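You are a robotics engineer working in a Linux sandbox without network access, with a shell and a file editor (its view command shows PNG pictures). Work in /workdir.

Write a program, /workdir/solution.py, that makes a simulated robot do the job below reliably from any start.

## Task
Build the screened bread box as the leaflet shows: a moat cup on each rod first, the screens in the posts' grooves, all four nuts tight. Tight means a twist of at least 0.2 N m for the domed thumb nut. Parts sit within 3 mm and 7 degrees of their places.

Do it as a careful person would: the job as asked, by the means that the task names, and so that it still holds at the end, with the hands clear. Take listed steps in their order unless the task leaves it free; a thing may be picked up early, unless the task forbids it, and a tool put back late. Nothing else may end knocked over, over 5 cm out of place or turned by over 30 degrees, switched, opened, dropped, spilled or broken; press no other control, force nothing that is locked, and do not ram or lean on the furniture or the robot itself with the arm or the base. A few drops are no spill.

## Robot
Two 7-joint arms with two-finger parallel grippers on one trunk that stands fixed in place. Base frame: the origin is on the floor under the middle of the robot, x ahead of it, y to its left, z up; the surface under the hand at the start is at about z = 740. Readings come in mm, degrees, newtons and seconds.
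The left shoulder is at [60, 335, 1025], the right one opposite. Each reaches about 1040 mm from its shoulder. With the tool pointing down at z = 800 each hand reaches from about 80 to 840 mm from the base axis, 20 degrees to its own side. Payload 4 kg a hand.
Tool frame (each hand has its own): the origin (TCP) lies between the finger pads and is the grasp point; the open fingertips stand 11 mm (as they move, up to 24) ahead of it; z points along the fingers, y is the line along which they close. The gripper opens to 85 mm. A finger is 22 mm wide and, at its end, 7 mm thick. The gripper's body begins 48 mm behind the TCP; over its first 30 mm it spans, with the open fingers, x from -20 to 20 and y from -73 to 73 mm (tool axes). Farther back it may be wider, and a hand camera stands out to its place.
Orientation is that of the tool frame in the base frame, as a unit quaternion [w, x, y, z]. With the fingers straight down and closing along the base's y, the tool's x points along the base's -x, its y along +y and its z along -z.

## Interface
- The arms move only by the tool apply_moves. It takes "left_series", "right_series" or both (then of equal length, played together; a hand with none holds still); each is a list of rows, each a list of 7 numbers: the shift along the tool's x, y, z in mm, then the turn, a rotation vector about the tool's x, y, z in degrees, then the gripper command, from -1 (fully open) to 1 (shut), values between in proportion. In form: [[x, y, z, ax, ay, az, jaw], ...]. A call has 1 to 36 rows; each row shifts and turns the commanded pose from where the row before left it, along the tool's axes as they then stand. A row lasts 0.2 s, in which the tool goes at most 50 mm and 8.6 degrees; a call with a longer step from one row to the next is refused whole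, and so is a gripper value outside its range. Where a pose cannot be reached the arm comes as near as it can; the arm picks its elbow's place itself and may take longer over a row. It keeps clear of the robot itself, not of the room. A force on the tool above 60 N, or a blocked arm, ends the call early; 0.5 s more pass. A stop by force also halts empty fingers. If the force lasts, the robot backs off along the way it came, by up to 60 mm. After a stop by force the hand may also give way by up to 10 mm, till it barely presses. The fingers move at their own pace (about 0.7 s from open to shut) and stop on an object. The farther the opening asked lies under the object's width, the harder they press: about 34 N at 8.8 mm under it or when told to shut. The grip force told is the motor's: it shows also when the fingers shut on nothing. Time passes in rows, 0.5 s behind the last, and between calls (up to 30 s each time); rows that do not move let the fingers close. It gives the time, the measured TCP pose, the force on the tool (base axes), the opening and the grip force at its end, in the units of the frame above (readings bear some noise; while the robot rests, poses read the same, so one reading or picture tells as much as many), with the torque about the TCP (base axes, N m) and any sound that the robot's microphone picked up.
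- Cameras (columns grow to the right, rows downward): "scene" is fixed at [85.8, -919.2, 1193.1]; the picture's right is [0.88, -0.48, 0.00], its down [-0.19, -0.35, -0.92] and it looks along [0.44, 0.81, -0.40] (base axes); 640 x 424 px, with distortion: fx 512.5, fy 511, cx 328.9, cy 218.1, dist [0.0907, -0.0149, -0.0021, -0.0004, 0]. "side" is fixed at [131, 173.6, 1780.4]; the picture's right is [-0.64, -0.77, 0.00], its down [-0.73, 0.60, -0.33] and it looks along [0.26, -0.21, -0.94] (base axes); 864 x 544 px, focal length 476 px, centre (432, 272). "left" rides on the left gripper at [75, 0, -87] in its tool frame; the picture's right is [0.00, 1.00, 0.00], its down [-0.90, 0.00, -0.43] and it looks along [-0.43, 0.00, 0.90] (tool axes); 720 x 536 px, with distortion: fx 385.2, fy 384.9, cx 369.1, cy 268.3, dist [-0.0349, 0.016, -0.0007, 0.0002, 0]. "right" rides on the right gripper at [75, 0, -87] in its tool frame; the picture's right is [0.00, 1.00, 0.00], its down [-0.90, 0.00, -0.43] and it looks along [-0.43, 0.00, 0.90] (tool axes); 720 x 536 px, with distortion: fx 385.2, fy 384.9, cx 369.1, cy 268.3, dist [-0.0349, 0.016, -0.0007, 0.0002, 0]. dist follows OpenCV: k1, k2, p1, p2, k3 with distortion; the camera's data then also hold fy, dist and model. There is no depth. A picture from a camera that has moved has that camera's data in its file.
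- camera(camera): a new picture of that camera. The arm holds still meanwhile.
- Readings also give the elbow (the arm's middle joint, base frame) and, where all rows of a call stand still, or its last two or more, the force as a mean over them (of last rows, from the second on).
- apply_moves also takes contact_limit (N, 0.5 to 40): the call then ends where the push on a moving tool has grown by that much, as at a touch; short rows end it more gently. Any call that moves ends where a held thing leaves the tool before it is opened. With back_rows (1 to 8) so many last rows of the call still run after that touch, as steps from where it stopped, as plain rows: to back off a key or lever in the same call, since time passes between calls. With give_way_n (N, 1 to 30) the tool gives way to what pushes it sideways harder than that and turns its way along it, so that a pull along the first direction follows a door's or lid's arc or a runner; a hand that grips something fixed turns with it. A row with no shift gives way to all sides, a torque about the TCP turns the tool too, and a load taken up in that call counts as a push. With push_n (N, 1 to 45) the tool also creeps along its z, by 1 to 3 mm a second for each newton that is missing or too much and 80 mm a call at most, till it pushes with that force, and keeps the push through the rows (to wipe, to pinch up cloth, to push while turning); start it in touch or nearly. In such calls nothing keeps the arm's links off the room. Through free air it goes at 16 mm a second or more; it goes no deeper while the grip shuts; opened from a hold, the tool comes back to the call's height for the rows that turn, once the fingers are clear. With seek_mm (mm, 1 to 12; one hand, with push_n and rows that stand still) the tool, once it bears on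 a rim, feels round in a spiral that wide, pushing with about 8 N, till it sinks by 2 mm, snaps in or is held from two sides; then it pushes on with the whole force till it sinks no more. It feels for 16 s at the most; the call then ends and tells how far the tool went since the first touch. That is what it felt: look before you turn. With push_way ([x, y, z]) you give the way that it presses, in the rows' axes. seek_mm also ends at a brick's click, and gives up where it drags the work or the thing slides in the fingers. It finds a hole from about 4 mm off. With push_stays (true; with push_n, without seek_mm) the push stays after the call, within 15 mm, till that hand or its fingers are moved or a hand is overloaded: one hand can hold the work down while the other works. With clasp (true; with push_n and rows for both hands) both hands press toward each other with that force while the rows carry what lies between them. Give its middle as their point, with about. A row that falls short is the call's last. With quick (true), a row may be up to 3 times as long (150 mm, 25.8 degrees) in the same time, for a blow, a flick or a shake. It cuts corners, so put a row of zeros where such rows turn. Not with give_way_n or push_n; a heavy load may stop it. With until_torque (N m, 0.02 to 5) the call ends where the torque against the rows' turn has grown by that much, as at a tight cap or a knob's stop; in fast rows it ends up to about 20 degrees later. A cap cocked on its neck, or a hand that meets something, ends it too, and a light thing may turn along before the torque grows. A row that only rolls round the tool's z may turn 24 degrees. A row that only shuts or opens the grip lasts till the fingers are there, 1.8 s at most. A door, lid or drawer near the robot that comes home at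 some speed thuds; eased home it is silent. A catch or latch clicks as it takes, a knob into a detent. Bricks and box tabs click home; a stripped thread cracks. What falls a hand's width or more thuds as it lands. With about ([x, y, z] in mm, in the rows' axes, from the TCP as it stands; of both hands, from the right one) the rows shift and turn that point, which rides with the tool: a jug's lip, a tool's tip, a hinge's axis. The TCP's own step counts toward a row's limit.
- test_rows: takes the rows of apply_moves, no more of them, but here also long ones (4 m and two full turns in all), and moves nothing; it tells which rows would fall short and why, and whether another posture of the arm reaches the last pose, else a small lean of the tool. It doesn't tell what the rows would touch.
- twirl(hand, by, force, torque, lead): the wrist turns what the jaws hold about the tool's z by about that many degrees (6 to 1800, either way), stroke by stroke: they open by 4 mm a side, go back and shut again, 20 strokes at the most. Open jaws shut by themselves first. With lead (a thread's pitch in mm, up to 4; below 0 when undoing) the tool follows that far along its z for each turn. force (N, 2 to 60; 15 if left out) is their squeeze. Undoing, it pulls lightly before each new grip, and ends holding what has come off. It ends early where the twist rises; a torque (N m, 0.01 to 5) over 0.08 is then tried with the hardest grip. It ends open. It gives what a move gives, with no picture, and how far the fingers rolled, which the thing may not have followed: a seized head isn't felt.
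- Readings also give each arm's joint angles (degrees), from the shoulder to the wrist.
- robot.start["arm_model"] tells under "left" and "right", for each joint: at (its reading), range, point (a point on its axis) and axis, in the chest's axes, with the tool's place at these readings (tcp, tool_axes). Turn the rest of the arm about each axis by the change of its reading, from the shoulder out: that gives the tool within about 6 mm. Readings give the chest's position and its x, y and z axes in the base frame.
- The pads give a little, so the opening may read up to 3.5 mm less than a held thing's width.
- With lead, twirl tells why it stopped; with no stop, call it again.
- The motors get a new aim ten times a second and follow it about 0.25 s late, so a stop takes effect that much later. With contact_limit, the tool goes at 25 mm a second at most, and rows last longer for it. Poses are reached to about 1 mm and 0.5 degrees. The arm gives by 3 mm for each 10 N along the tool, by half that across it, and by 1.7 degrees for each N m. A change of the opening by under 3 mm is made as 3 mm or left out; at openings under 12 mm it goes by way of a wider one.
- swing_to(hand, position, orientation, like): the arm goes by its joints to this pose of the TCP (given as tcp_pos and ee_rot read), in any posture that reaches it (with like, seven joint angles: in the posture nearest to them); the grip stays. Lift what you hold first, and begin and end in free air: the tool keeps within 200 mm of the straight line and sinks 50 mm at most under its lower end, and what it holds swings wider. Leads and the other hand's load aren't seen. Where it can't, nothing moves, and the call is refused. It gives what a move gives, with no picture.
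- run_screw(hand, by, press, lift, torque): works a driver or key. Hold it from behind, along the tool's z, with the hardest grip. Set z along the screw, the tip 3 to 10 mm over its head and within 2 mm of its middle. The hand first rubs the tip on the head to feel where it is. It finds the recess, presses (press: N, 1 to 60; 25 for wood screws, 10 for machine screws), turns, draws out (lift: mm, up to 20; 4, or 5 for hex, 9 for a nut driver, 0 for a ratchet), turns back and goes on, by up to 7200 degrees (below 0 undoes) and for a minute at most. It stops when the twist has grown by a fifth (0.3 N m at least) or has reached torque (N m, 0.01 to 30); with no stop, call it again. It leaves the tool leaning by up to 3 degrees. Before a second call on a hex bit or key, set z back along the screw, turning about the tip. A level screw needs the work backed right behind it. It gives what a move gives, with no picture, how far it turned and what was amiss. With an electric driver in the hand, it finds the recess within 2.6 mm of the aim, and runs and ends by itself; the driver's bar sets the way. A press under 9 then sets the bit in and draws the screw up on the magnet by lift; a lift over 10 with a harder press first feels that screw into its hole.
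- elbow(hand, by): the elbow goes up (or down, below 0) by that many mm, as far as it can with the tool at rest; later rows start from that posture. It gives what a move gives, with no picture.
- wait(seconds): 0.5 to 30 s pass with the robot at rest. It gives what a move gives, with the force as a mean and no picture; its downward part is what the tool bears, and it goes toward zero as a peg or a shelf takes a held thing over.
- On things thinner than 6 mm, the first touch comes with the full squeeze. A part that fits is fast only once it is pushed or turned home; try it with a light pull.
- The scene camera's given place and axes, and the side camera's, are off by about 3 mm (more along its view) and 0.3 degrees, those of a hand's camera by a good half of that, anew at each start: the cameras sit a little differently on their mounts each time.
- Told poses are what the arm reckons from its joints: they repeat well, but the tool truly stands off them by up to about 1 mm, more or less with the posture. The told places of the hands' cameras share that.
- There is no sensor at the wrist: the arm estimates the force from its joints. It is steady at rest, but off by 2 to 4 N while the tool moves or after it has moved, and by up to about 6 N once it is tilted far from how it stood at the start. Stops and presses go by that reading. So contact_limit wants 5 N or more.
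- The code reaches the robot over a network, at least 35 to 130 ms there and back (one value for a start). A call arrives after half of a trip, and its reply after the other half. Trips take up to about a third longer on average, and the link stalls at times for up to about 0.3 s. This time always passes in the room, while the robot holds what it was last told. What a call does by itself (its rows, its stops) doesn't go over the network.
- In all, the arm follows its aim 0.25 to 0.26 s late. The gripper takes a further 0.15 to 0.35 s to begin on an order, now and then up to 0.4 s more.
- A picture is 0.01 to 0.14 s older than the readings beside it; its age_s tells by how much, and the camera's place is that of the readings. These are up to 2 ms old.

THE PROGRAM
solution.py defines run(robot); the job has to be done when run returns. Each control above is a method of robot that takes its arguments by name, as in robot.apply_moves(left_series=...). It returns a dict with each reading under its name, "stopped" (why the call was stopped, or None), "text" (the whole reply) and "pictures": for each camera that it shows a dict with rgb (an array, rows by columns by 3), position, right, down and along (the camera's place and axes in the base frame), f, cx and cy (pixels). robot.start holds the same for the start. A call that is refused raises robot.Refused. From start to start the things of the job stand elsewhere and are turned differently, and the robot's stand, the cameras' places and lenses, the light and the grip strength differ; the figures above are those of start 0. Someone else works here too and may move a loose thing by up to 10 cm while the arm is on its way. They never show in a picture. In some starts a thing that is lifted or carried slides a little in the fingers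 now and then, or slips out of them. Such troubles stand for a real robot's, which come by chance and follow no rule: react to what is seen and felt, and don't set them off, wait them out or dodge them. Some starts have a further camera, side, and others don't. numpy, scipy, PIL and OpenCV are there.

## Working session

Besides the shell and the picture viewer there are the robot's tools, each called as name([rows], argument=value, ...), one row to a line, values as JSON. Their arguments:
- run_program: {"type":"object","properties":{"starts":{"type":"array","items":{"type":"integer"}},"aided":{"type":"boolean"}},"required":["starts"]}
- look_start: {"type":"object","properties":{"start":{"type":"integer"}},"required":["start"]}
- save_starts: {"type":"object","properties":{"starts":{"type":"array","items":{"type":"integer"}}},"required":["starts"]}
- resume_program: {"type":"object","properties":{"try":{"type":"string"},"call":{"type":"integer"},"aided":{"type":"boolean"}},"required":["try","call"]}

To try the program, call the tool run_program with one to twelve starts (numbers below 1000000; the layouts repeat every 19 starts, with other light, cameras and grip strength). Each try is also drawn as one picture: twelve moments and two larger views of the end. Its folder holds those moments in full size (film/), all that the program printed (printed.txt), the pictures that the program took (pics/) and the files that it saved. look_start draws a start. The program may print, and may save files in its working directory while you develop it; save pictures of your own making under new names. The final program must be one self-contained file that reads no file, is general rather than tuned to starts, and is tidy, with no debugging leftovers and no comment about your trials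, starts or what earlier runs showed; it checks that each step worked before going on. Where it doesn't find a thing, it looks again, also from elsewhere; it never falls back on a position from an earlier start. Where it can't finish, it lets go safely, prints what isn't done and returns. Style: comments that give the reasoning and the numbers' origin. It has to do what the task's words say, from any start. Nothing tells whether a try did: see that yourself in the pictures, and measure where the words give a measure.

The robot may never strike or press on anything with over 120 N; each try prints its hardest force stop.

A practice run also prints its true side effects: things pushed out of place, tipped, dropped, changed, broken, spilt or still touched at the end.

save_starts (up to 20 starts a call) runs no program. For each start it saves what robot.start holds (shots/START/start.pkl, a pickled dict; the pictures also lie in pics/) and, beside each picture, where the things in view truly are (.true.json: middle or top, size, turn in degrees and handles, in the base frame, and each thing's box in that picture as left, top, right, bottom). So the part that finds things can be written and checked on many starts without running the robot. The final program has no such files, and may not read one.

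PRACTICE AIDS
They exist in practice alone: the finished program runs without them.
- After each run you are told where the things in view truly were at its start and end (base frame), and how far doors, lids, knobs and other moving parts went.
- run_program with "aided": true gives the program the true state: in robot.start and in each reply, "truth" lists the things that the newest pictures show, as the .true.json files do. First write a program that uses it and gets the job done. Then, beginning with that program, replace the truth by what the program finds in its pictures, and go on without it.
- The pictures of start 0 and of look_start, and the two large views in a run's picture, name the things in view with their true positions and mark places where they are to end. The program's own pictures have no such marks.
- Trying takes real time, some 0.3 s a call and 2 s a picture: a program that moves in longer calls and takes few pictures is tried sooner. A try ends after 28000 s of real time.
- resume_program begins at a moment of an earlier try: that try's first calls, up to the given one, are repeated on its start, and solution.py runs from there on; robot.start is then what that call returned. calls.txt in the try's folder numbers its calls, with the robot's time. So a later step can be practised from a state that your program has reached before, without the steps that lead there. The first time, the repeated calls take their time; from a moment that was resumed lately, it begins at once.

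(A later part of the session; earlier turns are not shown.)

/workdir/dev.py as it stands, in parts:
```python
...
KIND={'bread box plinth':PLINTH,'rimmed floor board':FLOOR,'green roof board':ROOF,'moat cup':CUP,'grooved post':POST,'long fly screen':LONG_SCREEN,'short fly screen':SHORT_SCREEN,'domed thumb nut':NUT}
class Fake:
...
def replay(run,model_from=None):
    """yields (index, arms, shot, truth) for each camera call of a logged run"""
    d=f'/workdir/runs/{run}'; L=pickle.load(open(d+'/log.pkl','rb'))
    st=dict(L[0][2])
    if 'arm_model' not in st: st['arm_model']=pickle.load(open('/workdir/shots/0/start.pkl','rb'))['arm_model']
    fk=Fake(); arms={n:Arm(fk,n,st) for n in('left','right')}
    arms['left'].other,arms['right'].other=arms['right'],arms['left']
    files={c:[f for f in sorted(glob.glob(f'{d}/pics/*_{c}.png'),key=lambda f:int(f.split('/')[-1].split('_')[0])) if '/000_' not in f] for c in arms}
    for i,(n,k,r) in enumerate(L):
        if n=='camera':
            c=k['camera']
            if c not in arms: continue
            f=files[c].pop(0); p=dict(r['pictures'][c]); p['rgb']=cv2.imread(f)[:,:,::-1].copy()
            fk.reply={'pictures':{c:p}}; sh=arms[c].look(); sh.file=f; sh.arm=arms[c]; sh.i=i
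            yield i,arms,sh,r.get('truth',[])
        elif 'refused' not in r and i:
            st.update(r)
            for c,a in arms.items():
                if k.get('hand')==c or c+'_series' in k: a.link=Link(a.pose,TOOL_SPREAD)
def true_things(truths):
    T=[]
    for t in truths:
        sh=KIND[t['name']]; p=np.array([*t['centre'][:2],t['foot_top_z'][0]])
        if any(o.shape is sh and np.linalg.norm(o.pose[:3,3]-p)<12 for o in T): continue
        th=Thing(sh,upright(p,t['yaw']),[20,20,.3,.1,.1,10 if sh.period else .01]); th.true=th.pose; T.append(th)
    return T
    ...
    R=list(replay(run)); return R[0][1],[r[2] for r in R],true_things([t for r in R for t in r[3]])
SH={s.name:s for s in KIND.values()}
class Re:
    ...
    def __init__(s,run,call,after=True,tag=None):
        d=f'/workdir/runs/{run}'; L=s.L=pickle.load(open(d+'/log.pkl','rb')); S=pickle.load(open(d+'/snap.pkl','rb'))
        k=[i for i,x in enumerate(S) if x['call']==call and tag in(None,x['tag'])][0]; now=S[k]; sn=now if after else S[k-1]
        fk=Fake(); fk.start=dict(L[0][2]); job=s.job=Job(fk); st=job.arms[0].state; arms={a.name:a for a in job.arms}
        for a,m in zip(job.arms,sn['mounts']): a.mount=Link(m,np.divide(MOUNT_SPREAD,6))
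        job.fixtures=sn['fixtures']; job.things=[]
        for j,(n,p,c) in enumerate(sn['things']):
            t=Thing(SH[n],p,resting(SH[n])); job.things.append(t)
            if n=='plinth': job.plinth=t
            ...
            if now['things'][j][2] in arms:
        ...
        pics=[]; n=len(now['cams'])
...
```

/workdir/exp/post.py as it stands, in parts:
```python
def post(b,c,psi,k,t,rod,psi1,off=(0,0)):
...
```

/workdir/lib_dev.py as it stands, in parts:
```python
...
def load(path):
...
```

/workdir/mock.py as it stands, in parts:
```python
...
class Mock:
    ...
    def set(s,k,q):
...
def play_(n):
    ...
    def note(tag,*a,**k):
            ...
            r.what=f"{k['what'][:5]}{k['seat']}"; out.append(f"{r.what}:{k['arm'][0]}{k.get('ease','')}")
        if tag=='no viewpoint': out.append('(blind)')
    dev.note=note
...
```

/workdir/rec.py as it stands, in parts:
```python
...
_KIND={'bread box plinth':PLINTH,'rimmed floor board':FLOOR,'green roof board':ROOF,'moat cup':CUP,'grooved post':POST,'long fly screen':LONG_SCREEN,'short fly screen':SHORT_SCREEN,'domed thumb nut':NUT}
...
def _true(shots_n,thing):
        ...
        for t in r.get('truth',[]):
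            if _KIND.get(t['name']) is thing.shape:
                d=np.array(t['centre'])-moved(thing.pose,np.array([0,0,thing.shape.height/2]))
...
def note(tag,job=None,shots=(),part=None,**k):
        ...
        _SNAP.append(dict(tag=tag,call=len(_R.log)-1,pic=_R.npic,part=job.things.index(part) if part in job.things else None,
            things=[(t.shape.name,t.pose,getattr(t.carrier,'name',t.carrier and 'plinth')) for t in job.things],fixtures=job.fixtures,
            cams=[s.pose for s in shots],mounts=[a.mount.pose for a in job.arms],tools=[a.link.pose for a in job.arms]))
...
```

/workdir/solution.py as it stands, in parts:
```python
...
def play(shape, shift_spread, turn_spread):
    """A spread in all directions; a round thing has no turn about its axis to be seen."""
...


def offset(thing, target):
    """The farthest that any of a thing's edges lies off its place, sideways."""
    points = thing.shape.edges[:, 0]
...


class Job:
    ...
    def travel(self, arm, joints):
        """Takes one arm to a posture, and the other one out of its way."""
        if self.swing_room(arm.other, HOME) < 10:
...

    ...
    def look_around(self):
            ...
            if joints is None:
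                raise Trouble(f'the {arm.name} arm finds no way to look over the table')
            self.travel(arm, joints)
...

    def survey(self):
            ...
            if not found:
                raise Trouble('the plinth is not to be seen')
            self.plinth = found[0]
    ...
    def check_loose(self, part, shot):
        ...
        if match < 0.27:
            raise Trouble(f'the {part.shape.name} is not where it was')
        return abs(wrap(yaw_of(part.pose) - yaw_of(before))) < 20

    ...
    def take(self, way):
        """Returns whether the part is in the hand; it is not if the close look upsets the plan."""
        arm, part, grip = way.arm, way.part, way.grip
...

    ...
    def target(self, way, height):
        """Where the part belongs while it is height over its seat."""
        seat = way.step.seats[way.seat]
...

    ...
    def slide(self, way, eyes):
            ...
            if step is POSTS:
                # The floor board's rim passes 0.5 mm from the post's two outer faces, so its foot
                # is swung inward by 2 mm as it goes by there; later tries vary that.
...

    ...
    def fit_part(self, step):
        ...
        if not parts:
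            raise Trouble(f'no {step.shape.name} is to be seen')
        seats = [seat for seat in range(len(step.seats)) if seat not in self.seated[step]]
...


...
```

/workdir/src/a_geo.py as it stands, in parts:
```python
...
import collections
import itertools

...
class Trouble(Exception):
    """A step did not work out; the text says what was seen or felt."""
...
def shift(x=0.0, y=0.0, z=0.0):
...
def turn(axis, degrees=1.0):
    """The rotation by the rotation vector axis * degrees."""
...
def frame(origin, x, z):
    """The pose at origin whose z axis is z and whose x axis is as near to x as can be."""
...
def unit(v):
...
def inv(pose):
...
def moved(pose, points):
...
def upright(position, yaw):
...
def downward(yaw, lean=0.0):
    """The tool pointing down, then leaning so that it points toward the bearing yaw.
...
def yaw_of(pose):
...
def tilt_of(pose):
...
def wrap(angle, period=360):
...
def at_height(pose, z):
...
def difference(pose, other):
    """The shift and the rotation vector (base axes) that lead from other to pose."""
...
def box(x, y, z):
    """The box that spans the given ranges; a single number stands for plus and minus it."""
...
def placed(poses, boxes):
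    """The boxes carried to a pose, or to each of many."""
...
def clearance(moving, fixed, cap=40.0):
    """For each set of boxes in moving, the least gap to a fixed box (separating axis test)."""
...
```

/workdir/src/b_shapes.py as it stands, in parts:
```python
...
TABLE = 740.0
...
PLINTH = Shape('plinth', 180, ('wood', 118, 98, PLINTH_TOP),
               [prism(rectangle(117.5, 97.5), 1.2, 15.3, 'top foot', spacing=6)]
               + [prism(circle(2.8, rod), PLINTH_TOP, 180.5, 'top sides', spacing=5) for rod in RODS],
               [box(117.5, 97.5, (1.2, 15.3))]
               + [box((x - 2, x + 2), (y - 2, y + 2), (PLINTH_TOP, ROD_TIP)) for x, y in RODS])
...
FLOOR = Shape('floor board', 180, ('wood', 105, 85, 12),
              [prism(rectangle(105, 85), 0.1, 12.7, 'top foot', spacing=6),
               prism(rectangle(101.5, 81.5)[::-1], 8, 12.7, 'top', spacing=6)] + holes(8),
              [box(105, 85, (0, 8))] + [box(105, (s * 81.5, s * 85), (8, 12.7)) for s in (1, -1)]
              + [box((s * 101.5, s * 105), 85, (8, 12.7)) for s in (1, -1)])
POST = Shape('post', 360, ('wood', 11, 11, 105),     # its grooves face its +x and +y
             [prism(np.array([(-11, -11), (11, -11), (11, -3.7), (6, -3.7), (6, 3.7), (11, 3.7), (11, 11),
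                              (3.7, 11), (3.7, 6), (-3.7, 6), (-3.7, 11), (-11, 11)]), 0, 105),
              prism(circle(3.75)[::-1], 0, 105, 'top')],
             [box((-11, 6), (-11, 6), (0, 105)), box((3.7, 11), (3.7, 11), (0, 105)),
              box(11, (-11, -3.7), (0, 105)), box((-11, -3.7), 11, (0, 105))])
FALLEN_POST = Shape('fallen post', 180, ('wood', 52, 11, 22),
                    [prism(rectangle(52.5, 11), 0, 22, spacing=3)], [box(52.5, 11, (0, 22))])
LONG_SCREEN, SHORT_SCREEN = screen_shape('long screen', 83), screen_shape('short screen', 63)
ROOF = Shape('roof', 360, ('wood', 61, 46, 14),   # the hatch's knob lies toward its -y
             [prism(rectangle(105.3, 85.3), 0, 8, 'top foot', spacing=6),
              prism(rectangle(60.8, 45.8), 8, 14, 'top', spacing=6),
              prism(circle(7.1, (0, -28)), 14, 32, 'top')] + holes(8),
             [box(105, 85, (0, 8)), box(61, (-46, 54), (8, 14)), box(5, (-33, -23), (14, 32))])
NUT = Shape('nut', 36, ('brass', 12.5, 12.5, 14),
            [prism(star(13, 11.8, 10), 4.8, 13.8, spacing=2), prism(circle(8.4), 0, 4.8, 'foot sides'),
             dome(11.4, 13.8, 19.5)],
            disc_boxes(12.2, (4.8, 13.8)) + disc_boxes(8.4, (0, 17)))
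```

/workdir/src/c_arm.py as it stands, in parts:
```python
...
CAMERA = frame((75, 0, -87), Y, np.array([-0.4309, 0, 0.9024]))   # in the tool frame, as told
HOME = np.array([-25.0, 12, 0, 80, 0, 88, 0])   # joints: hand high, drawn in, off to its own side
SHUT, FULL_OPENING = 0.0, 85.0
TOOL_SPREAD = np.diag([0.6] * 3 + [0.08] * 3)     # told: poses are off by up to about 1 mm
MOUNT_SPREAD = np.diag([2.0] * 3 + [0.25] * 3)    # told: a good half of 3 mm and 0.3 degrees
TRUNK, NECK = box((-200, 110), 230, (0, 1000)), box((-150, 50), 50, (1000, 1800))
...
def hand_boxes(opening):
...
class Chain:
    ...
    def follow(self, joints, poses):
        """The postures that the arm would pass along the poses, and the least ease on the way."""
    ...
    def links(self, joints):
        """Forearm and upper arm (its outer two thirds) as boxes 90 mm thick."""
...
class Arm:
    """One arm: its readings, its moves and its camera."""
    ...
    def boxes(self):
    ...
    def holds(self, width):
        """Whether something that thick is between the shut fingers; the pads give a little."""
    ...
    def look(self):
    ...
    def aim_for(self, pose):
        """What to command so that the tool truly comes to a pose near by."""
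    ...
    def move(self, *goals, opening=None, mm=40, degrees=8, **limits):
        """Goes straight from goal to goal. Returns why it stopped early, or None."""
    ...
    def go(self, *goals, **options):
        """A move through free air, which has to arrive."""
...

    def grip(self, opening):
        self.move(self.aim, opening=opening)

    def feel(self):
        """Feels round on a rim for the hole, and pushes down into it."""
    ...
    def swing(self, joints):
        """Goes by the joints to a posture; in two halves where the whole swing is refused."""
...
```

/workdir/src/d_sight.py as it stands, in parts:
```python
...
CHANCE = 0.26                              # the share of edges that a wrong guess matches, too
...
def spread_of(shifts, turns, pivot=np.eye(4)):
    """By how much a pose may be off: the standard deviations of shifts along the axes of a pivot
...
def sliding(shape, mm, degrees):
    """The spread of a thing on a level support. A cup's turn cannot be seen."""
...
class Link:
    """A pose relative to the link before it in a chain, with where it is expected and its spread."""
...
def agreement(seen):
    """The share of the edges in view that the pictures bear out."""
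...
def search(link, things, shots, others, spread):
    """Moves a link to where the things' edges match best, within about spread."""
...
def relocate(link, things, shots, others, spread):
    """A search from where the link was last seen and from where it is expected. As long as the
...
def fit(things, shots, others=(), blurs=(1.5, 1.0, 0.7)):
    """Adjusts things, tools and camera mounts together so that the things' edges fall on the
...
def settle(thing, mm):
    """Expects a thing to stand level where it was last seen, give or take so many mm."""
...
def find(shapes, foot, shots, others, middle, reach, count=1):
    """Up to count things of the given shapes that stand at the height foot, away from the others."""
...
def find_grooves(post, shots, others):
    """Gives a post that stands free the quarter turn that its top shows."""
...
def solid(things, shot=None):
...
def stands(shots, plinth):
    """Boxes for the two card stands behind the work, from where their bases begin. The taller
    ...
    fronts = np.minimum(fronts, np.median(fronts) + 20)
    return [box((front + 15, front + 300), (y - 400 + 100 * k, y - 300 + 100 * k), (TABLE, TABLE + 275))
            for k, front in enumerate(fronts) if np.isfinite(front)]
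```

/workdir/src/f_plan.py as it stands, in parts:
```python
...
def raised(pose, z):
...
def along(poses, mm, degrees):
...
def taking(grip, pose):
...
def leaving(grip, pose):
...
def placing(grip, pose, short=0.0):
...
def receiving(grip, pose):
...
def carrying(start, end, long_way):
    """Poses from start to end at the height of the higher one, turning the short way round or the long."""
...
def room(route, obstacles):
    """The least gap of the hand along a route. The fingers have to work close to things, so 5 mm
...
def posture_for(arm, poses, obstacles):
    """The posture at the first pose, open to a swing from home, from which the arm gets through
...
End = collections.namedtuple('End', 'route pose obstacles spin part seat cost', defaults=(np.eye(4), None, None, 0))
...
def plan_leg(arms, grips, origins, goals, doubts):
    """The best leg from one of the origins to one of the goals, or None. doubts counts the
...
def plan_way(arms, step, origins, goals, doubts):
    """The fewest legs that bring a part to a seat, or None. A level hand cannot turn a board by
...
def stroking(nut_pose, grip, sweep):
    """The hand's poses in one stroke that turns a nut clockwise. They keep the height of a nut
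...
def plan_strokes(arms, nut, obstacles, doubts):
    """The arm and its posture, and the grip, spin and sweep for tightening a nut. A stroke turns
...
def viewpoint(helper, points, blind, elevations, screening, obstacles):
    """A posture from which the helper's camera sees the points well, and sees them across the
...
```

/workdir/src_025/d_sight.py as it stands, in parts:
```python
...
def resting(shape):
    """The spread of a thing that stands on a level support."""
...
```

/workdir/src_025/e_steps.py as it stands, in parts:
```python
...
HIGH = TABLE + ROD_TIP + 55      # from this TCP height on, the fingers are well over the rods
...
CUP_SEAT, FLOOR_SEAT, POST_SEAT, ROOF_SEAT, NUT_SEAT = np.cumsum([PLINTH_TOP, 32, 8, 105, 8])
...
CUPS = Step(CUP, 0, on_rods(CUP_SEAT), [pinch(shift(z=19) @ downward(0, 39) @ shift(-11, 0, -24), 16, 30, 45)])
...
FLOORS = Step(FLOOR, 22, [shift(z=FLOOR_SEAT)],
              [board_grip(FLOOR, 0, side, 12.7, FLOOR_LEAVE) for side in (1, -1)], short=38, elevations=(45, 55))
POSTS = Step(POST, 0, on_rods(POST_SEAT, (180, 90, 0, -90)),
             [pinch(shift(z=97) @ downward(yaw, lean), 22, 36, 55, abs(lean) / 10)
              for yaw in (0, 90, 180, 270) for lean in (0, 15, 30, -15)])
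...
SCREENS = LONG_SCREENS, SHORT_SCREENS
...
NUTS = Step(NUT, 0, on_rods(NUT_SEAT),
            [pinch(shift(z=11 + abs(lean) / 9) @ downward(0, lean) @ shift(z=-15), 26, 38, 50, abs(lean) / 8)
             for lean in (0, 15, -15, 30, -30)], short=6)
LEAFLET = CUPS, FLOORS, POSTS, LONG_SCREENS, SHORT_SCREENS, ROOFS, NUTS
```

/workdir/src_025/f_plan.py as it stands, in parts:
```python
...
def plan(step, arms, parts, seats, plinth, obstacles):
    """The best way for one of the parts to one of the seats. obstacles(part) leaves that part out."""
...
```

```bash
cd /workdir && cat > src/g_job.py <<'E'


# ------------------------------------------------------------------ the job

TABLE_BOX = box((190, 1000), (-1400, 700), (TABLE - 40, TABLE - 3))
# Camera places (x, y, z) and the tool's bearing and lean for a look over the left half of the
# table; those for the right half are their mirror images. Later looks are from a little aside.
SURVEY = [(340, 330, 1150, 0, -10), (360, 60, 1150, 0, -10), (450, 20, 1120, 80, 0),
          (560, 60, 1160, 170, -25), (560, 330, 1160, 180, -25), (500, 400, 1120, 260, 0)]
SURVEY_SHIFTS = (0, 0), (30, 60), (-20, -30)
WORK_AREA = (500, 0), (280, 600)         # its middle, and how far it reaches from there
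HOVER = 5                                # a part is lined up this far over where it may catch


def offset(thing, target):
    """The farthest that any of a thing's edges lies off its place, sideways."""
    points = thing.shape.edges[:, 0]
    return np.linalg.norm((moved(thing.pose, points) - moved(target, points))[:, :2], axis=1).max()


class Scene:
    """What is known of the things on the table, and the looking and getting about that it takes."""

    def __init__(self, robot):
        state = dict(robot.start)
        self.arms = left, right = [Arm(robot, name, state) for name in ('left', 'right')]
        left.other, right.other = right, left
        self.fixtures, self.plinth, self.things = {'table': [TABLE_BOX], 'robot': [TRUNK, NECK]}, None, []
        self.survey_shifts = itertools.cycle(SURVEY_SHIFTS)

    def built(self):
        return [self.plinth] + [thing for thing in self.things if thing.carrier is self.plinth]

    def loose(self, shape=None):
        return [thing for thing in self.things
                if thing.carrier is None and thing is not self.plinth and shape in (None, thing.shape)]

    def obstacles(self, *without):
        return np.concatenate([*self.fixtures.values(), solid(thing for thing in self.things if thing not in without)])

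    # -------------------------------------------------------------- getting about

    def swing_room(self, arm, joints):
        return swing_room(arm, arm.joints, joints, np.concatenate([self.obstacles(), arm.other.boxes()]))

    def park(self, arm):
        if abs(arm.joints - HOME).max() < 8:
            return
        for _ in range(3):
            if self.swing_room(arm, HOME) > 10:
                break
            arm.move(shift(-15, 20 * arm.side, 40) @ arm.aim)
        arm.swing(HOME)

    def park_both(self):
        for arm in sorted(self.arms, key=lambda arm: -self.swing_room(arm, HOME)):
            self.park(arm)

    def travel(self, arm, joints):
        """Takes one arm to a posture, and the other one out of its way."""
        if self.swing_room(arm.other, HOME) < 10:
            self.park(arm)
        self.park(arm.other)
        if self.swing_room(arm, joints) < 10:
            self.park(arm)
        arm.swing(joints)

    def draw_in(self):
        """Lifts both hands over whatever may be on the table, before any of it has been seen."""
        for arm in self.arms:
            x, y, z = arm.aim[:3, 3]
            drawn = shift(min(480 - x, 0), arm.side * max(200 - arm.side * y, 0), max(1080 - z, 0))
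            arm.move(raised(arm.aim, 1030), drawn @ arm.aim)

    # -------------------------------------------------------------- looking

    def look_around(self):
        shots, (dx, dy) = [], next(self.survey_shifts)
        for arm in self.arms:
            tools = [shift(x + dx, arm.side * (y + dy), z) @ downward(arm.side * yaw, lean) @ shift(*-CAMERA[:3, 3])
                     for x, y, z, yaw, lean in SURVEY]
            joints, _ = posture_for(arm, tools, self.obstacles())
            if joints is None:
                raise Trouble(f'the {arm.name} arm finds no way to look over the table')
            self.travel(arm, joints)
            for tool in tools:
                arm.move(tool)
                shots.append(arm.look())
        return shots

    def find_plinth(self, shots):
        """Once a board hides the plinth from above, that board shows where it has got to."""
        boards = [thing for thing in self.things if thing.carrier and thing.shape in (FLOOR, ROOF)]
        shape, foot = (boards[-1].shape, boards[-1].pose[2, 3]) if boards else (PLINTH, TABLE)
        found = find([shape], foot, shots, [], *WORK_AREA)
        if not found:
            raise Trouble('the plinth is not to be seen')
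        # It looks the same from both sides. Its front is the side toward the robot, or the right.
        pose, before = found[0].pose, yaw_of(self.plinth.pose) if self.plinth else -135
        self.plinth = self.plinth or found[0]
        self.plinth.link = Link(upright((*pose[:2, 3], TABLE), before + wrap(yaw_of(pose) - before, 180)),
                                sliding(PLINTH, 5, 2))

    def note_fixtures(self, shots):
        """The stands, the risers under the boards and the rack of the screens, as first seen."""
        self.fixtures.setdefault('stands', stands(shots, self.plinth))
        for board in self.loose(FLOOR) + self.loose(ROOF):
            self.fixtures.setdefault(board.shape, placed(at_height(board.pose, TABLE), [box(66, 60, (0, 20))]))
        screens = self.loose(LONG_SCREEN) + self.loose(SHORT_SCREEN)
        if len(screens) == 4:
            x, y, _ = np.mean([screen.pose[:3, 3] for screen in screens], 0)
            rack = upright((x, y, TABLE), yaw_of(screens[0].pose))
            self.fixtures.setdefault('rack', placed(rack, [box(57, 71, (0, 45))]))

    def survey(self):
        """Finds the plinth and the parts that are not on it. Returns whether all were found."""
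        shots = self.look_around()
        self.find_plinth(shots)
        self.things = self.built()
        # The big things come first: they tell how the cameras sit, and they hide small ones.
        for group, blurs in (BOARDS, (4, 2.5, 1.5, 1)), ((*SCREENS, POSTS, CUPS, NUTS), (1.5, 1)):
            for step in group:
                missing = len(step.seats) - sum(thing.shape is step.shape for thing in self.things)
                if missing:
                    shapes = [POST, FALLEN_POST] if step is POSTS else [step.shape]
                    self.things += find(shapes, step.foot, shots, self.things, *WORK_AREA, missing)
            fit(self.things, shots, blurs=blurs)
        for thing in [self.plinth] + self.loose():
            settle(thing, 0.5)
        for arm in self.arms:        # a dozen pictures have told six times better how the camera sits
            arm.mount = Link(arm.mount.pose, MOUNT_SPREAD / 6)
        self.note_fixtures(shots)
        note('survey', self, shots)
        return len(self.things) == 1 + sum(len(step.seats) for step in LEAFLET)

    def check_loose(self, part, arm):
        """Measures a part on the table from close by; it and its neighbours have to be where they were."""
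        shots = [arm.look()]
        if part.shape is POST:
            find_grooves(part, shots, self.things)
        else:
            search(part.link, [part], shots, self.things, sliding(part.shape, 2, 10 if part.shape is NUT else 3))
        settle(part, 2)
        seen = fit(self.things, shots)
        note('close', self, shots, part, near=[(s.thing.shape.name[:4], s.count, round(agreement([s]), 2)) for s in seen])
        if agreement([each for each in seen if each.thing is part]) < CHANCE:
            raise Trouble(f'the {part.shape.name} is not where it was')
        for each in seen:
            if each.count > 80 and agreement([each]) < CHANCE / 2:
                raise Trouble(f'a {each.thing.shape.name} is no longer where it was')

    def measure(self, part, eyes, with_box=True):
        """Measures a held or fitted part against what is built so far, with the cameras of the
        arms in eyes. Returns whether it was seen."""
        if part.carrier in self.arms and part.carrier.width < 2:
            raise Trouble(f'the {part.shape.name} has slipped out of the fingers')
        shots, built = [arm.look() for arm in eyes], self.built() if with_box else []
        if with_box:         # the plinth is loose, and any touch may have nudged it
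            relocate(self.plinth.link, built, shots, self.things, sliding(PLINTH, 2.5, 1.2))
            for shot in shots:
                search(shot.links[0], built, [shot], self.things, TOOL_SPREAD)
            settle(self.plinth, 1.5)
        relocate(part.link, [part], shots, self.things, part.link.spread)
        if part.shape is POST and part.carrier is self.plinth:
            find_grooves(part, shots, self.things)
            part.link.expected = part.link.pose
        seen = fit(list(dict.fromkeys([part, *built])), shots, self.things, (2, 1.2, 0.8))
        settle(self.plinth, 0.5)
        note('measure', self, shots, part, match=[(s.count, round(agreement([s]), 2)) for s in seen if s.thing is part],
             built=[round(agreement([s for s in seen if s.thing is not part and s.shot is shot]), 2) for shot in shots])
        if with_box and agreement([each for each in seen if each.thing is not part]) < CHANCE + 0.05:
            raise Trouble('the plinth is not where it was')
        return agreement([each for each in seen if each.thing is part]) > CHANCE


class Insertion:
    """Gets the part that a hand holds over the plinth down onto its seat, and lets it go."""

    def __init__(self, job, step, leg):
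        self.job, self.step, self.arm, self.grip, self.part = job, step, leg.arm, leg.grip, leg.origin.part
        self.seat, self.eyes = step.seats[leg.goal.seat] @ leg.goal.spin, [leg.arm]

    def target(self, height):
        """Where the part belongs while it is height over its seat."""
        pose = self.job.plinth.pose @ self.seat
        if self.step in SCREENS:
            # Posts have play on their rods, so the grooves are taken as they were measured.
            grooves = [moved(post.pose, np.array(groove)) for post in self.job.seated[POSTS].values()
                       for groove in ((8, 0, 105), (0, 8, 105))]
            a, b = (min(grooves, key=lambda groove: np.linalg.norm(groove - moved(pose, np.array([end, 0, 105]))))
                    for end in np.array([-1, 1]) * self.part.shape.patch[1])
            pose = frame((a + b) / 2 - 105 * Z, b - a, Z)
        if self.part.shape.round:
            pose = frame(pose[:3, 3], self.part.pose[:3, 0], Z)
        return shift(z=height) @ pose

    @property
    def height(self):
        return self.part.pose[2, 3] - self.target(0)[2, 3]

    def aim_at(self, height, change=np.eye(4)):
        return self.arm.aim_for(self.target(height) @ change @ inv(self.part.link.pose))

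    def measure(self):
        if not self.job.measure(self.part, self.eyes):
            raise Trouble(f'the {self.part.shape.name} is not to be seen in the hand')

    def watch(self, tried):
        """Brings the free hand's camera to where it sees the part go in, and not along a line of
        sight that was tried before."""
        job, arm, part, seat = self.job, self.arm, self.part, self.target(0)
        poses = along([arm.aim] + [pose for pose, _ in placing(self.grip, seat, self.step.short)], 40, 20)
        trace, _ = arm.chain.follow(arm.joints[None], poses)
        obstacles = np.concatenate([job.obstacles(), *placed(poses, hand_boxes(40)), *arm.chain.links(trace[:, 0])])
        hover, edges = self.target(self.step.entry + HOVER), part.shape.edges[::7, 0]
        screening = np.concatenate([solid(job.built()[1:]), arm.boxes(), placed(seat @ self.grip.hold, hand_boxes(20))])
        points = np.concatenate([moved(hover, edges), moved(seat, edges)])
        if self.step in BOARDS:              # a board hides the plinth from above
            points = np.concatenate([moved(hover @ shift(z=part.shape.height), edges),
                                     moved(job.plinth.pose, PLINTH.edges[::9, 0])])
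            screening = np.concatenate([screening, placed(hover, part.shape.boxes)])
        # The working hand's camera tells little along its own sight, and it sees a screen edge on.
        blind = [seat[:3, 0]] * 2 if self.step in SCREENS else [unit(part.pose - arm.aim @ CAMERA)[:3, 3]]
        if self.step not in SCREENS:
            blind = [unit((part.pose - arm.aim @ CAMERA)[:3, 3])]
        job.park(arm.other)
        joints = viewpoint(arm.other, points, np.array(blind + tried), self.step.elevations, screening, obstacles)
        self.eyes = [arm]
        if joints is None:
            note('no viewpoint')
        if joints is not None:
            arm.other.swing(joints)
            self.eyes.append(arm.other)
            tried.append(unit(points.mean(0) - (arm.other.aim @ CAMERA)[:3, 3]))

    def line_up(self):
        arm, height = self.arm, self.step.entry + HOVER
        for _ in range(3):
            goal = self.aim_at(height)
            arm.go(raised(arm.aim, goal[2, 3] + 3), shift(z=3) @ goal, goal, mm=6, degrees=2)
            self.measure()
            note('line', miss=difference(self.part.pose, self.target(height)).round(2), offset=round(offset(self.part, self.target(height)), 2))
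            if offset(self.part, self.target(height)) < 1.1:
                break

    def wiggle(self):
        """Rubs a big part round on whatever has caught it, by about the play that it has to find.
        The robot's own seeking pushes so hard that the part would tip in the fingers."""
        middle, start = self.part.pose, self.arm.aim
        poses = [middle @ upright(min(0.5 + k / 18, 1.4) * turn(Z, 50 * k)[:3, 0], 0.45 * np.sin(k / 2.5))
                 @ inv(middle) @ start for k in range(30)]
        self.arm.move(*poses, start)

    def enter(self):
        """Feels the part onto its rods or into its grooves, and returns whether it went. A rod is
        thinner for its last 12 mm, and the holes have about 0.8 mm of play where it widens."""
        arm, past = self.arm, max(self.step.entry - 18, self.step.short - 1)
        self.measure()
        for attempt in range(4):
            self.line_up()
            # A steady error in the measurement would spoil all tries alike, so later ones go round it.
            goal = shift(*0.8 * (attempt > 0) * turn(Z, 120 * attempt)[:3, 0]) @ self.aim_at(past)
            stopped = arm.move(at_height(goal, arm.aim[2, 3] - 3), goal, mm=2.5, contact_limit=6)
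            self.measure()
            note('down', height=round(self.height, 1), stopped=stopped and stopped[:50], force=arm.state[arm.name + '_force'])
            if self.height > past + 3:
                if self.step in BOARDS + SCREENS:
                    self.wiggle()
                    arm.move(goal, mm=2.5, contact_limit=5)
                else:
                    arm.feel()
                self.measure()
                note('down', felt=round(self.height, 1))
            if self.height < past + 3:
                return True
        arm.go(raised(arm.aim, self.aim_at(self.step.entry + 20)[2, 3]), mm=6)
        return False

    def slide(self):
        """Lowers the part, now that rods or grooves guide it."""
        arm, short = self.arm, self.step.short
        for attempt in range(6):
            if self.height < short + 1.3:
                break
            change = np.eye(4)
            if self.step is POSTS:
                # The floor board's rim passes 0.5 mm from the post's two outer faces, so its foot
                # is swung inward by 2 mm as it goes by there; later tries vary that.
                inward = turn(Z, 45 + 30 * (0, 1, -1)[attempt % 3])[:3, 0]
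                change = shift(*inward * (2 + attempt / 5)) @ turn(np.cross(inward, Z), 0.9)
            if self.height > short + 20:
                arm.move(self.aim_at(short + 15), mm=4, contact_limit=12)
            stopped = arm.move(self.aim_at(short + 8, change), self.aim_at(short - 1, change), mm=2.5, degrees=0.5, contact_limit=8 + attempt)
            self.measure()
            note('down', slid=round(self.height, 1), stopped=stopped and stopped[:50], force=arm.state[arm.name + '_force'])
        if self.height > short + 1.3:
            raise Trouble(f'the {self.part.shape.name} catches {self.height:.0f} mm over its seat')
        if self.step is POSTS:        # back out toward the rim, which leaves the screens the most room
            arm.move(self.aim_at(0.5, shift(-0.3, -0.3)))

    def leave_to_plinth(self):
        """From now on the part counts as lying on the plinth, and is looked for at its seat."""
        pose = self.target(self.step.short * (self.step is NUTS))
        self.part.carrier, self.part.link = self.job.plinth, Link(inv(self.job.plinth.pose) @ pose, spread_of(2, 2))

    def let_go(self):
        arm, seat = self.arm, shift(z=self.step.short * (self.step is NUTS)) @ self.job.plinth.pose @ self.seat
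        slipped = shift(*(arm.link.pose - seat @ self.grip.hold)[:2, 3])
        route = [(arm.aim_for(slipped @ pose), opening) for pose, opening in leaving(self.grip, seat)]
        arm.grip(route[0][1])
        self.leave_to_plinth()
        arm.follow(route[1:-1], 12)
        arm.go(route[-1][0])

    def run(self):
        tried = []
        try:
            while True:
                self.watch(tried)
                if self.enter():
                    break
                if len(tried) == 3 or len(self.eyes) == 1:
                    raise Trouble(f'the {self.part.shape.name} does not go in')
            self.slide()
        except Trouble:
            if not self.arm.holds(self.grip.width) and self.height < self.step.entry + HOVER + 3:
                self.leave_to_plinth()       # it may well have slid down to its seat
            raise
        self.let_go()
        if not (self.job.measure(self.part, self.eyes) and self.job.confirm(self.step, self.part)):
            raise Trouble(f'the {self.part.shape.name} does not sit right')


class Job(Scene):
    def __init__(self, robot):
        super().__init__(robot)
        self.seated = {step: {} for step in LEAFLET}     # step: {number of the seat: part}
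        self.tight = set()                               # numbers of seats
        self.leg = None                                  # the one under way
        self.doubts = collections.Counter()
        self.lost_at = np.zeros(3)                       # where a part last slipped out

    # -------------------------------------------------------------- handling

    def grasp(self, leg):
        leg.arm.grip(SHUT)
        if not leg.arm.holds(leg.grip.width):
            raise Trouble(f'the fingers shut to {leg.arm.width} mm on the {leg.origin.part.shape.name}')

    def hold(self, leg):
        """From now on the part rides with the hand. The pads fix it across their faces, but it may
        slide and turn between them."""
        part, spread = leg.origin.part, spread_of((3, 0.7, 3), (1.5, 3, 1.5), leg.grip.hold)
        self.leg, part.carrier, part.link = leg, leg.arm, Link(inv(leg.grip.hold), spread)

    def take(self, leg, step=None):
        """Returns whether the part is in the hand; it is not if the close look upsets the plan."""
        self.leg, arm, grip, part = leg, leg.arm, leg.grip, leg.origin.part
        note('way', what=part.shape.name, arm=arm.name, at=part.pose[:3, 3].round(), seat=leg.goal.seat, to=leg.goal.pose[:3, 3].round(), worth=round(leg.worth))
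        self.travel(arm, leg.joints)
        pose, opening = taking(grip, leg.origin.pose)[1]
        arm.go(pose, opening=opening)
        if part.carrier is None:
            self.check_loose(part, arm)
        elif not self.measure(part, [arm]):
            self.things.remove(part)
            raise Trouble(f'the {part.shape.name} is not on the plinth')
        origin = leg.origin._replace(pose=part.pose @ leg.origin.spin)
        route = taking(grip, origin.pose)
        if part.carrier and self.confirm(step, part) or room(route, self.obstacles(part)) < 1 \
                or abs(wrap(yaw_of(origin.pose) - yaw_of(leg.origin.pose))) > 25:
            arm.go(raised(arm.aim, HIGH))
            return False
        route = [(arm.aim_for(pose), opening) for pose, opening in route[1:]]
        shut = [opening for _, opening in route].index(SHUT)
        arm.follow(route[:shut], 10)
        self.grasp(leg)
        self.hold(leg._replace(origin=origin if part.carrier is None else origin._replace(route=None)))
        arm.follow(route[shut + 1:-1], 10)
        arm.go(shift(z=min(45, route[-1][0][2, 3] - arm.aim[2, 3])) @ arm.aim, mm=12)
        arm.go(route[-1][0], mm=25)
        return True

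    def carry(self, leg):
        leg.arm.go(*carrying(leg.arm.aim, leg.goal.route(leg.grip, leg.goal.pose)[0][0], leg.long_way), mm=30)

    def take_over(self, leg):
        arm, giver, part = leg.arm, leg.arm.other, leg.origin.part
        note('way', what='over', arm=arm.name, worth=round(leg.worth))
        arm.swing(leg.joints)
        arm.grip(36)
        if not self.measure(part, self.arms, with_box=False):
            raise Trouble(f'the {part.shape.name} is not to be seen in the hand')
        arm.follow([(arm.aim_for(pose), opening) for pose, opening in receiving(leg.grip, part.pose @ leg.origin.spin)], 8)
        self.grasp(leg)
        giver.grip(36)
        self.hold(leg)
        giver.follow([(giver.aim @ shift(z=-60), 36)], 10)
        self.park(giver)

    def put_down(self, leg):
        """Lowers a part till it meets the table, lets go, and looks whether it stands."""
        arm, part, route = leg.arm, leg.origin.part, leaving(leg.grip, leg.goal.pose)
        arm.go(shift(z=20) @ route[0][0], mm=20)
        arm.move(shift(z=-1) @ route[0][0], mm=2.5, contact_limit=5)
        arm.grip(route[0][1])
        pose = leg.goal.pose @ inv(SET_ASIDE[part.shape][1])
        part.shape = POST if part.shape is FALLEN_POST else part.shape
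        part.carrier, part.link = None, Link(pose, sliding(part.shape, 2, 5))
        arm.follow(route[1:-1], 12)
        self.check_loose(part, arm)
        arm.go(route[-1][0])

    def put_back(self, leg):
        """Takes a part that is still in the hand back the way it came, and lets go of it there.
        Where there is no such way, it is lowered onto what is under it."""
        arm, route = leg.arm, taking(leg.grip, leg.origin.pose)
        if leg.origin.route is not taking:
            arm.move(at_height(arm.aim, HIGH - 100), mm=4, contact_limit=5)
            return
        arm.move(raised(arm.aim, route[-1][0][2, 3]), mm=6, contact_limit=20)
        self.park(arm.other)
        back = carrying(route[-1][0], leg.goal.route(leg.grip, leg.goal.pose)[0][0], leg.long_way)
        nearest = np.argmin([np.linalg.norm(difference(pose, arm.aim)) for pose in back])
        arm.go(*back[nearest::-1], mm=30)
        for pose, opening in route[-2::-1]:
            arm.move(pose, opening=opening, mm=6, degrees=2, contact_limit=6)

    def free_hands(self):
        """Gets both hands empty, out of the work and parked, however things stand."""
        leg, self.leg = self.leg, None
        for part in [thing for thing in self.things if thing.carrier in self.arms]:
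            self.things.remove(part)
            self.lost_at = part.pose[:3, 3]
            if leg.arm.holds(leg.grip.width):
                self.put_back(leg)
        for arm in self.arms:
            if arm.aim[2, 3] < HIGH - 1 or arm.opening == SHUT:
                arm.grip(min(arm.width + 12, FULL_OPENING))
                arm.move(arm.aim @ shift(z=-45), mm=8, contact_limit=15)
                arm.move(raised(arm.aim, HIGH + 20), mm=15)
        self.park_both()

    # -------------------------------------------------------------- the steps

    def confirm(self, step, part):
        """Notes a part as seated if it was measured within the task's 3 mm and 7 degrees of a
        free seat. A nut is only stuck on its rod so far."""
        for number, seat in enumerate(step.seats):
            pose = inv(seat) @ part.link.pose
            turned = 0 if part.shape.round else abs(wrap(yaw_of(pose), part.shape.period))
            miss = pose[:3, 3] - Z * step.short * (step is NUTS)
            if number not in self.seated[step] and np.linalg.norm(miss) < 3 and np.hypot(turned, tilt_of(pose)) < 7:
                note('seated', miss=miss.round(1), turned=round(turned, 1), tilt=round(tilt_of(pose), 1))
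                self.seated[step][number] = part
                part.link = Link(part.link.pose, spread_of(0.7, 1))
                return True
        return False

    def origins(self, parts, obstacles):
        """Of a fallen post, the end nearer to where it slipped out is taken to be its foot."""
        ends = [End(taking, part.pose @ spin, obstacles(part), spin, part) for part in parts for spin in part.shape.spins]
        return [end._replace(cost=10 * (end.part.shape is FALLEN_POST and (self.lost_at - end.pose[:3, 3]) @ end.pose[:3, 0] < 0))
                for end in ends]

    def way_to_seat(self, step, parts, obstacles):
        around = obstacles(*parts) if len(parts) == 1 else obstacles()
        goals = [End(functools.partial(placing, short=step.short), self.plinth.pose @ seat @ spin, around, spin, seat=number)
                 for number, seat in enumerate(step.seats) if number not in self.seated[step] for spin in step.shape.spins]
        return plan_way(self.arms, step, self.origins(parts, obstacles), goals, self.doubts)

    def set_aside(self, parts):
        """Stands one of the parts on the most open spot in front of the work. Returns whether
        there was a way to do so."""
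        if parts[0].shape not in SET_ASIDE:
            return False
        (grips, standing), obstacles = SET_ASIDE[parts[0].shape], self.obstacles()
        spots = np.array([shift(x, y, TABLE) for x in range(300, 481, 30) for y in range(-420, 421, 30)])
        costs = abs(spots[:, 1, 3]) / 100 - clearance(placed(spots, [box(15, 15, (0, 100))]), obstacles[1:], 100) / 10
        goals = [End(placing, spots[k] @ turn(Z, yaw) @ standing, obstacles, cost=costs[k] - costs.min())
                 for k in np.argsort(costs)[:12:2] for yaw in range(0, 360, 45)]
        leg = plan_leg(self.arms, grips, self.origins(parts, self.obstacles), goals, self.doubts)
        if leg and self.take(leg):
            self.carry(leg)
            self.put_down(leg)
        return leg is not None

    def clear_nuts(self):
        """Fetches the nuts that the finished box would put out of reach."""
        gone = [thing for thing in self.loose() if thing.shape is not NUT]
        walls = placed(self.plinth.pose, [box(105, 85, (FLOOR_SEAT, NUT_SEAT))])
        for nut in self.loose(NUT):
            if not self.way_to_seat(NUTS, [nut], lambda *parts: np.concatenate([self.obstacles(*gone, *parts), walls])):
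                self.set_aside([nut])

    def fit_part(self, step):
        """A part that is on the plinth but not known to sit right comes first, then a fallen one."""
        doubtful = [part for part in self.built() if part.shape is step.shape and part not in self.seated[step].values()]
        parts = doubtful or step is POSTS and self.loose(FALLEN_POST) or self.loose(step.shape)
        if not parts:
            raise Trouble(f'no {step.shape.name} is to be seen')
        legs = parts[0].shape is step.shape and self.way_to_seat(step, parts, self.obstacles)
        if not legs:
            if not self.set_aside(parts):
                raise Trouble(f'there is no way for a {parts[0].shape.name} to its seat')
        elif self.take(legs[0], step):
            self.carry(legs[0])
            for leg in legs[1:]:
                self.take_over(leg)
                self.carry(leg)
            Insertion(self, step, legs[-1]).run()

    def tighten(self, number):
        nut = self.seated[NUTS][number]
        arm, joints, grip, spin, sweep = plan_strokes(self.arms, nut, self.obstacles(nut), self.doubts)
        note('way', what='strokes', arm=arm.name, seat=number, grip=NUTS.grips.index(grip), sweep=sweep)

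        def stroke():
            return [arm.aim_for(pose) for pose in stroking(upright(nut.pose[:3, 3], yaw_of(nut.pose)) @ spin, grip, sweep)]

        self.travel(arm, joints)
        arm.go(shift(z=45) @ stroke()[0], opening=38)
        self.measure(nut, [arm])
        poses = stroke()
        arm.follow([(poses[0], 38)], 10)
        for _ in range(40):
            arm.grip(SHUT)
            stopped = arm.move(*poses[1:], until_torque=0.5)
            arm.grip(36)
            if stopped:
                break
            arm.go(*poses[-2::-1])
        arm.go(raised(arm.aim, HIGH))
        self.tight.add(number)

    def build(self):
        """Goes on from wherever the work stands."""
        for step in LEAFLET:
            if step is FLOORS and not self.seated[FLOORS]:
                self.clear_nuts()
            # Besides one round for each part there are some for a new plan or for setting one aside.
            for _ in range(4 * len(step.seats)):
                if len(self.seated[step]) < len(step.seats):
                    self.fit_part(step)
            if len(self.seated[step]) < len(step.seats):
                raise Trouble(f'the {step.shape.name} step makes no headway')
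        for number in 0, 2, 1, 3:        # crosswise, which keeps the roof level
            if number not in self.tight:
                self.tighten(number)

    def undone(self):
        missing = {step.shape.name: len(step.seats) - len(self.seated[step]) for step in LEAFLET}
        return [f'{count} x {name} to fit' for name, count in missing.items() if count] \
            + [f'{4 - len(self.tight)} x nut to tighten'] * (len(self.tight) < 4)


def run(robot):
    job = Job(robot)
    job.draw_in()
    for round_left in range(8, -1, -1):
        try:
            job.free_hands()
            if not (job.undone() and round_left):
                break
            if not job.survey():
                job.survey()
            job.build()
        except (Trouble, robot.Refused) as trouble:
            print(f'Trouble: {trouble}.')
            note('trouble', what=str(trouble)[:100])
            if job.leg:
                job.doubts[job.leg.arm, job.leg.grip] += 1
    print('Not done: ' + ', '.join(job.undone()) if job.undone() else 'The bread box is built.')
E
python3 - <<'E'
def sub(f,a,b):
    s=open(f).read(); assert s.count(a)==1,(f,a); open(f,'w').write(s.replace(a,b))
sub('src/g_job.py',"""        blind = [seat[:3, 0]] * 2 if self.step in SCREENS else [unit(part.pose - arm.aim @ CAMERA)[:3, 3]]
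        if self.step not in SCREENS:
            blind = [unit((part.pose - arm.aim @ CAMERA)[:3, 3])]
""","""        blind = [seat[:3, 0]] * 2 if self.step in SCREENS else [unit((part.pose - arm.aim @ CAMERA)[:3, 3])]
""")
sub('src/a_geo.py',"import itertools","import functools\nimport itertools")
sub('src/c_arm.py','''    def grip(self, opening):''','''    def follow(self, route, force):
        """Goes slowly along a route close to things. A touch of that force is trouble."""
        for pose, opening in route:
            self.go(pose, opening=opening, mm=8, degrees=2, contact_limit=force)

    def grip(self, opening):''')
sub('src/d_sight.py',"""    return [box((front + 15, front + 300), (y - 400 + 100 * k, y - 300 + 100 * k), (TABLE, TABLE + 275))
            for k, front in enumerate(fronts) if np.isfinite(front)]""","""    return np.reshape([box((front + 15, front + 300), (y - 400 + 100 * k, y - 300 + 100 * k), (TABLE, TABLE + 275))
                       for k, front in enumerate(fronts) if np.isfinite(front)], (-1, 5, 3))""")
E
grep -n "resting\|play(" dev.py t.py mock.py show.py crop.py redo.py; cat lib_dev.py | head -30; python3 - <<'E'
import pickle,glob
for f in sorted(glob.glob('/workdir/runs/0[12][89345]_*/snap.pkl')): print(f.split('/')[-2],end=' ')
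E
```

```text
dev.py:9:def replay(run,model_from=None):
dev.py:58:    R=list(replay(run)); return R[0][1],[r[2] for r in R],true_things([t for r in R for t in r[3]])
dev.py:69:            t=Thing(SH[n],p,resting(SH[n])); job.things.append(t)
dev.py:71:            elif c=='plinth': t.carrier=job.plinth; t.link=Link(inv(job.plinth.pose)@p,play(t.shape,.7,1))
dev.py:74:                t.link=Link(inv(src['tools'][c=='right'])@src['things'][j][1],play(t.shape,3,3))
import json,pickle,glob,numpy as np
def truth(s):
    T={}
    for f in sorted(glob.glob(f'/workdir/shots/{s}/pics/*.true.json')):
        for t in json.load(open(f))['things']:
            T[(t['name'],tuple(t['centre']))]=t
    return [T[k] for k in sorted(T)]
def start(s): return pickle.load(open(f'/workdir/shots/{s}/start.pkl','rb'))
import cv2
def load(path):
    path=path.replace('.png','')
    p=json.load(open(path+'.json'))
    for k in('position','right','down','along','dist'):
        if k in p: p[k]=np.array(p[k],float)
    p['rgb']=cv2.imread(path+'.png')[:,:,::-1].copy()
    return p
def proj(p,X):
    X=np.asarray(X,float); d=X-p['position']
    z=d@p['along']; x=d@p['right']/z; y=d@p['down']/z
    k1,k2,p1,p2,k3=p.get('dist',[0]*5)
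    r2=x*x+y*y; k=1+r2*(k1+r2*(k2+r2*k3))
    xd=x*k+2*p1*x*y+p2*(r2+2*x*x); yd=y*k+p1*(r2+2*y*y)+2*p2*x*y
    return np.stack([p['f']*xd+p['cx'],p.get('fy',p['f'])*yd+p['cy']],-1)
def ortho(p,c,half,res,yaw=0,grid=None,U=None,V=None):
    hx,hy=(half,half) if np.isscalar(half) else half
    a=np.radians(yaw)
    if U is None: U=np.array([np.cos(a),np.sin(a),0]); V=np.array([np.sin(a),-np.cos(a),0])
    u=np.arange(-hx,hx+1e-6,1/res); v=np.arange(-hy,hy+1e-6,1/res)
    X=np.array(c,float)+u[None,:,None]*np.array(U)+v[:,None,None]*np.array(V)
    uv=proj(p,X).astype(np.float32)
023_start0 023_start1 023_start11 023_start2 023_start5 023_start6 024_start0 024_start1 024_start2 024_start6 025_start0 025_start1 025_start2 025_start3 025_start6 025_start9 
```

```bash
cd /workdir && python3 - <<'E'
s=open('dev.py').read()
s=s.replace("[20,20,.3,.1,.1,10 if sh.period else .01]","sliding(sh,20,10)").replace("resting(SH[n])","sliding(SH[n],2,2)").replace("play(t.shape,.7,1)","spread_of(.7,1)")
s=s.replace("""t.link=Link(inv(src['tools'][c=='right'])@src['things'][j][1],play(t.shape,3,3))""","""lp=inv(src['tools'][c=='right'])@src['things'][j][1]; t.link=Link(lp,spread_of((3,.7,3),(1.5,3,1.5),inv(lp)))
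                if 'expected' in now: t.link.expected=now['expected'][j]""")
s=s.replace("np.divide(MOUNT_SPREAD,6)","MOUNT_SPREAD/6").replace("job.fixtures=sn['fixtures'];","job.fixtures=sn['fixtures'] if isinstance(sn['fixtures'],dict) else {'all':sn['fixtures']};")
s=s.replace("SH={s.name:s for s in KIND.values()}","SH={s.name:s for s in [*KIND.values(),FALLEN_POST]}")
open('dev.py','w').write(s)
s=open('rec.py').read()
s=s.replace("fixtures=job.fixtures,","fixtures=dict(job.fixtures),expected=[t.link.expected for t in job.things],")
s=s.replace("if _KIND.get(t['name']) is thing.shape:","if _KIND.get(t['name']) is (POST if thing.shape is FALLEN_POST else thing.shape):")
open('rec.py','w').write(s)
E
cat > worlds.py <<'E'
"""runs the survey offline on recorded pictures; checks it against the truth and saves the worlds for the mock"""
from dev import *
out={}
for run in sys.argv[2:]:
    R=[]
    for r in replay(run):
        R.append(r)
        if len(R)==12: break
    arms=R[0][1]; T=true_things([t for r in R for t in r[3]])
    fk=Fake(); fk.start=pickle.load(open('shots/0/start.pkl','rb')); job=Job(fk); job.arms=[arms['left'],arms['right']]
    job.look_around=lambda:[r[2] for r in R]; t0=time.process_time(); ok=job.survey(); err={}
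    for t in job.things:
        d=min([(np.linalg.norm((o.pose-t.pose)[:2,3]),abs(wrap(yaw_of(o.pose)-yaw_of(t.pose),t.shape.period or 1))) for o in T if o.shape is t.shape] or [(99,0)])
        err.setdefault(t.shape.name[:5],[]).append(f'{d[0]:.0f}'+(f'/{d[1]:.0f}' if d[1]>4 and t.shape is not NUT else ''))
    n=int(run.split('start')[1])%19
    print(run,n,ok,f'{time.process_time()-t0:.0f}s',' '.join(f"{k}:{','.join(v)}" for k,v in err.items()),flush=True)
    out[n]=([(t.shape.name,t.pose) for t in job.things],{getattr(k,'name',k):np.array(v) for k,v in job.fixtures.items()})
pickle.dump(out,open(sys.argv[1],'wb'))
E
(OMP_NUM_THREADS=1 python3 worlds.py w1.pkl 025_start0 018_start20 018_start21 018_start22 019_start23 018_start24 018_start25 018_start26 018_start27 > o1.txt 2>&1 &
OMP_NUM_THREADS=1 python3 worlds.py w2.pkl 018_start28 018_start29 018_start30 019_start31 019_start33 019_start34 019_start35 019_start36 019_start37 > o2.txt 2>&1; wait); cat o1.txt o2.txt
```

```text
025_start0 0 True 37s plint:1 floor:1 roof:1 long :1,1 short:1,1 post:1,1,2,1 cup:1,2,2,2 nut:143,1,97,138
018_start20 1 True 33s plint:1 floor:0 roof:0 long :0,0 short:1,1 post:1,0,4/16,1/90 cup:0,0,0,1 nut:66,89,0,77
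018_start21 2 True 39s plint:1 floor:1 roof:1 long :1,1 short:1,1 post:1,1,0,0 cup:0,1,1,1 nut:102,62,1,95
018_start22 3 True 39s plint:1 floor:2 roof:1 long :2,1 short:1,1 post:1,1,1,1 cup:1,1,1,1 nut:66,1,54,84
019_start23 4 True 40s plint:0 floor:0 roof:1 long :1,1 short:1,0 post:1,1,1,0 cup:1,0,1,0 nut:170,1,189,109
018_start24 5 True 35s plint:1 floor:1 roof:1 long :1,0 short:1,1 post:1,1,1,0 cup:1,1,1,1 nut:1,160,239,135
018_start25 6 True 39s plint:1 floor:0 roof:1 long :1,1 short:1,1 post:1,0,1,0 cup:0,0,0,1 nut:237,103,1,155
018_start26 7 True 40s plint:1 floor:2 roof:1 long :1,2 short:1,1 post:1,1,1,0 cup:0,0,1,1 nut:74,85,59,1
018_start27 8 True 41s plint:1 floor:1 roof:1 long :1,1 short:1,0 post:1,1,1,1 cup:1,0,0,1 nut:176,69,1,72
018_start28 9 True 40s plint:1 floor:1 roof:0 long :1,2 short:1,2 post:1,1,1,1 cup:1,1,1,1 nut:66,143,70,1
018_start29 10 True 36s plint:2 floor:2 roof:1 long :2,2 short:2,2 post:1,2,1,1 cup:1,2,2,1 nut:117,165,2,253
018_start30 11 True 37s plint:1 floor:2 roof:0 long :2,2 short:1,1 post:1,1,1 falle:99 cup:1,1,1,0 nut:53,356,1,117
019_start31 12 True 41s plint:1 floor:2 roof:1 long :1,1 short:3,2 post:1,1,1,1 cup:1,1,1,1 nut:124,56,1,52
019_start33 14 True 38s plint:0 floor:1 roof:1 long :2,1 short:1,1 post:0,0,1,0 cup:1,1,0,0 nut:1,58,98,162
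019_start34 15 True 36s plint:1 floor:1 roof:2 long :1,2 short:2,3 post:1,1,1,1 cup:2,2,1,2 nut:110,60,224,2
019_start35 16 True 40s plint:1 floor:1 roof:0 long :1,1 short:1,0 post:1,1,1,0 cup:0,0,0,0 nut:137,1,79,90
019_start36 17 True 41s plint:1 floor:2 roof:1 long :0,2 short:1,1 post:1,1,0,0 cup:0,1,1,1 nut:123,1,91,310
019_start37 18 True 37s plint:1 floor:1 roof:1 long :2,2 short:2,1 post:1,1,0,1 cup:1,1,1,1 nut:344,519,210,1
```

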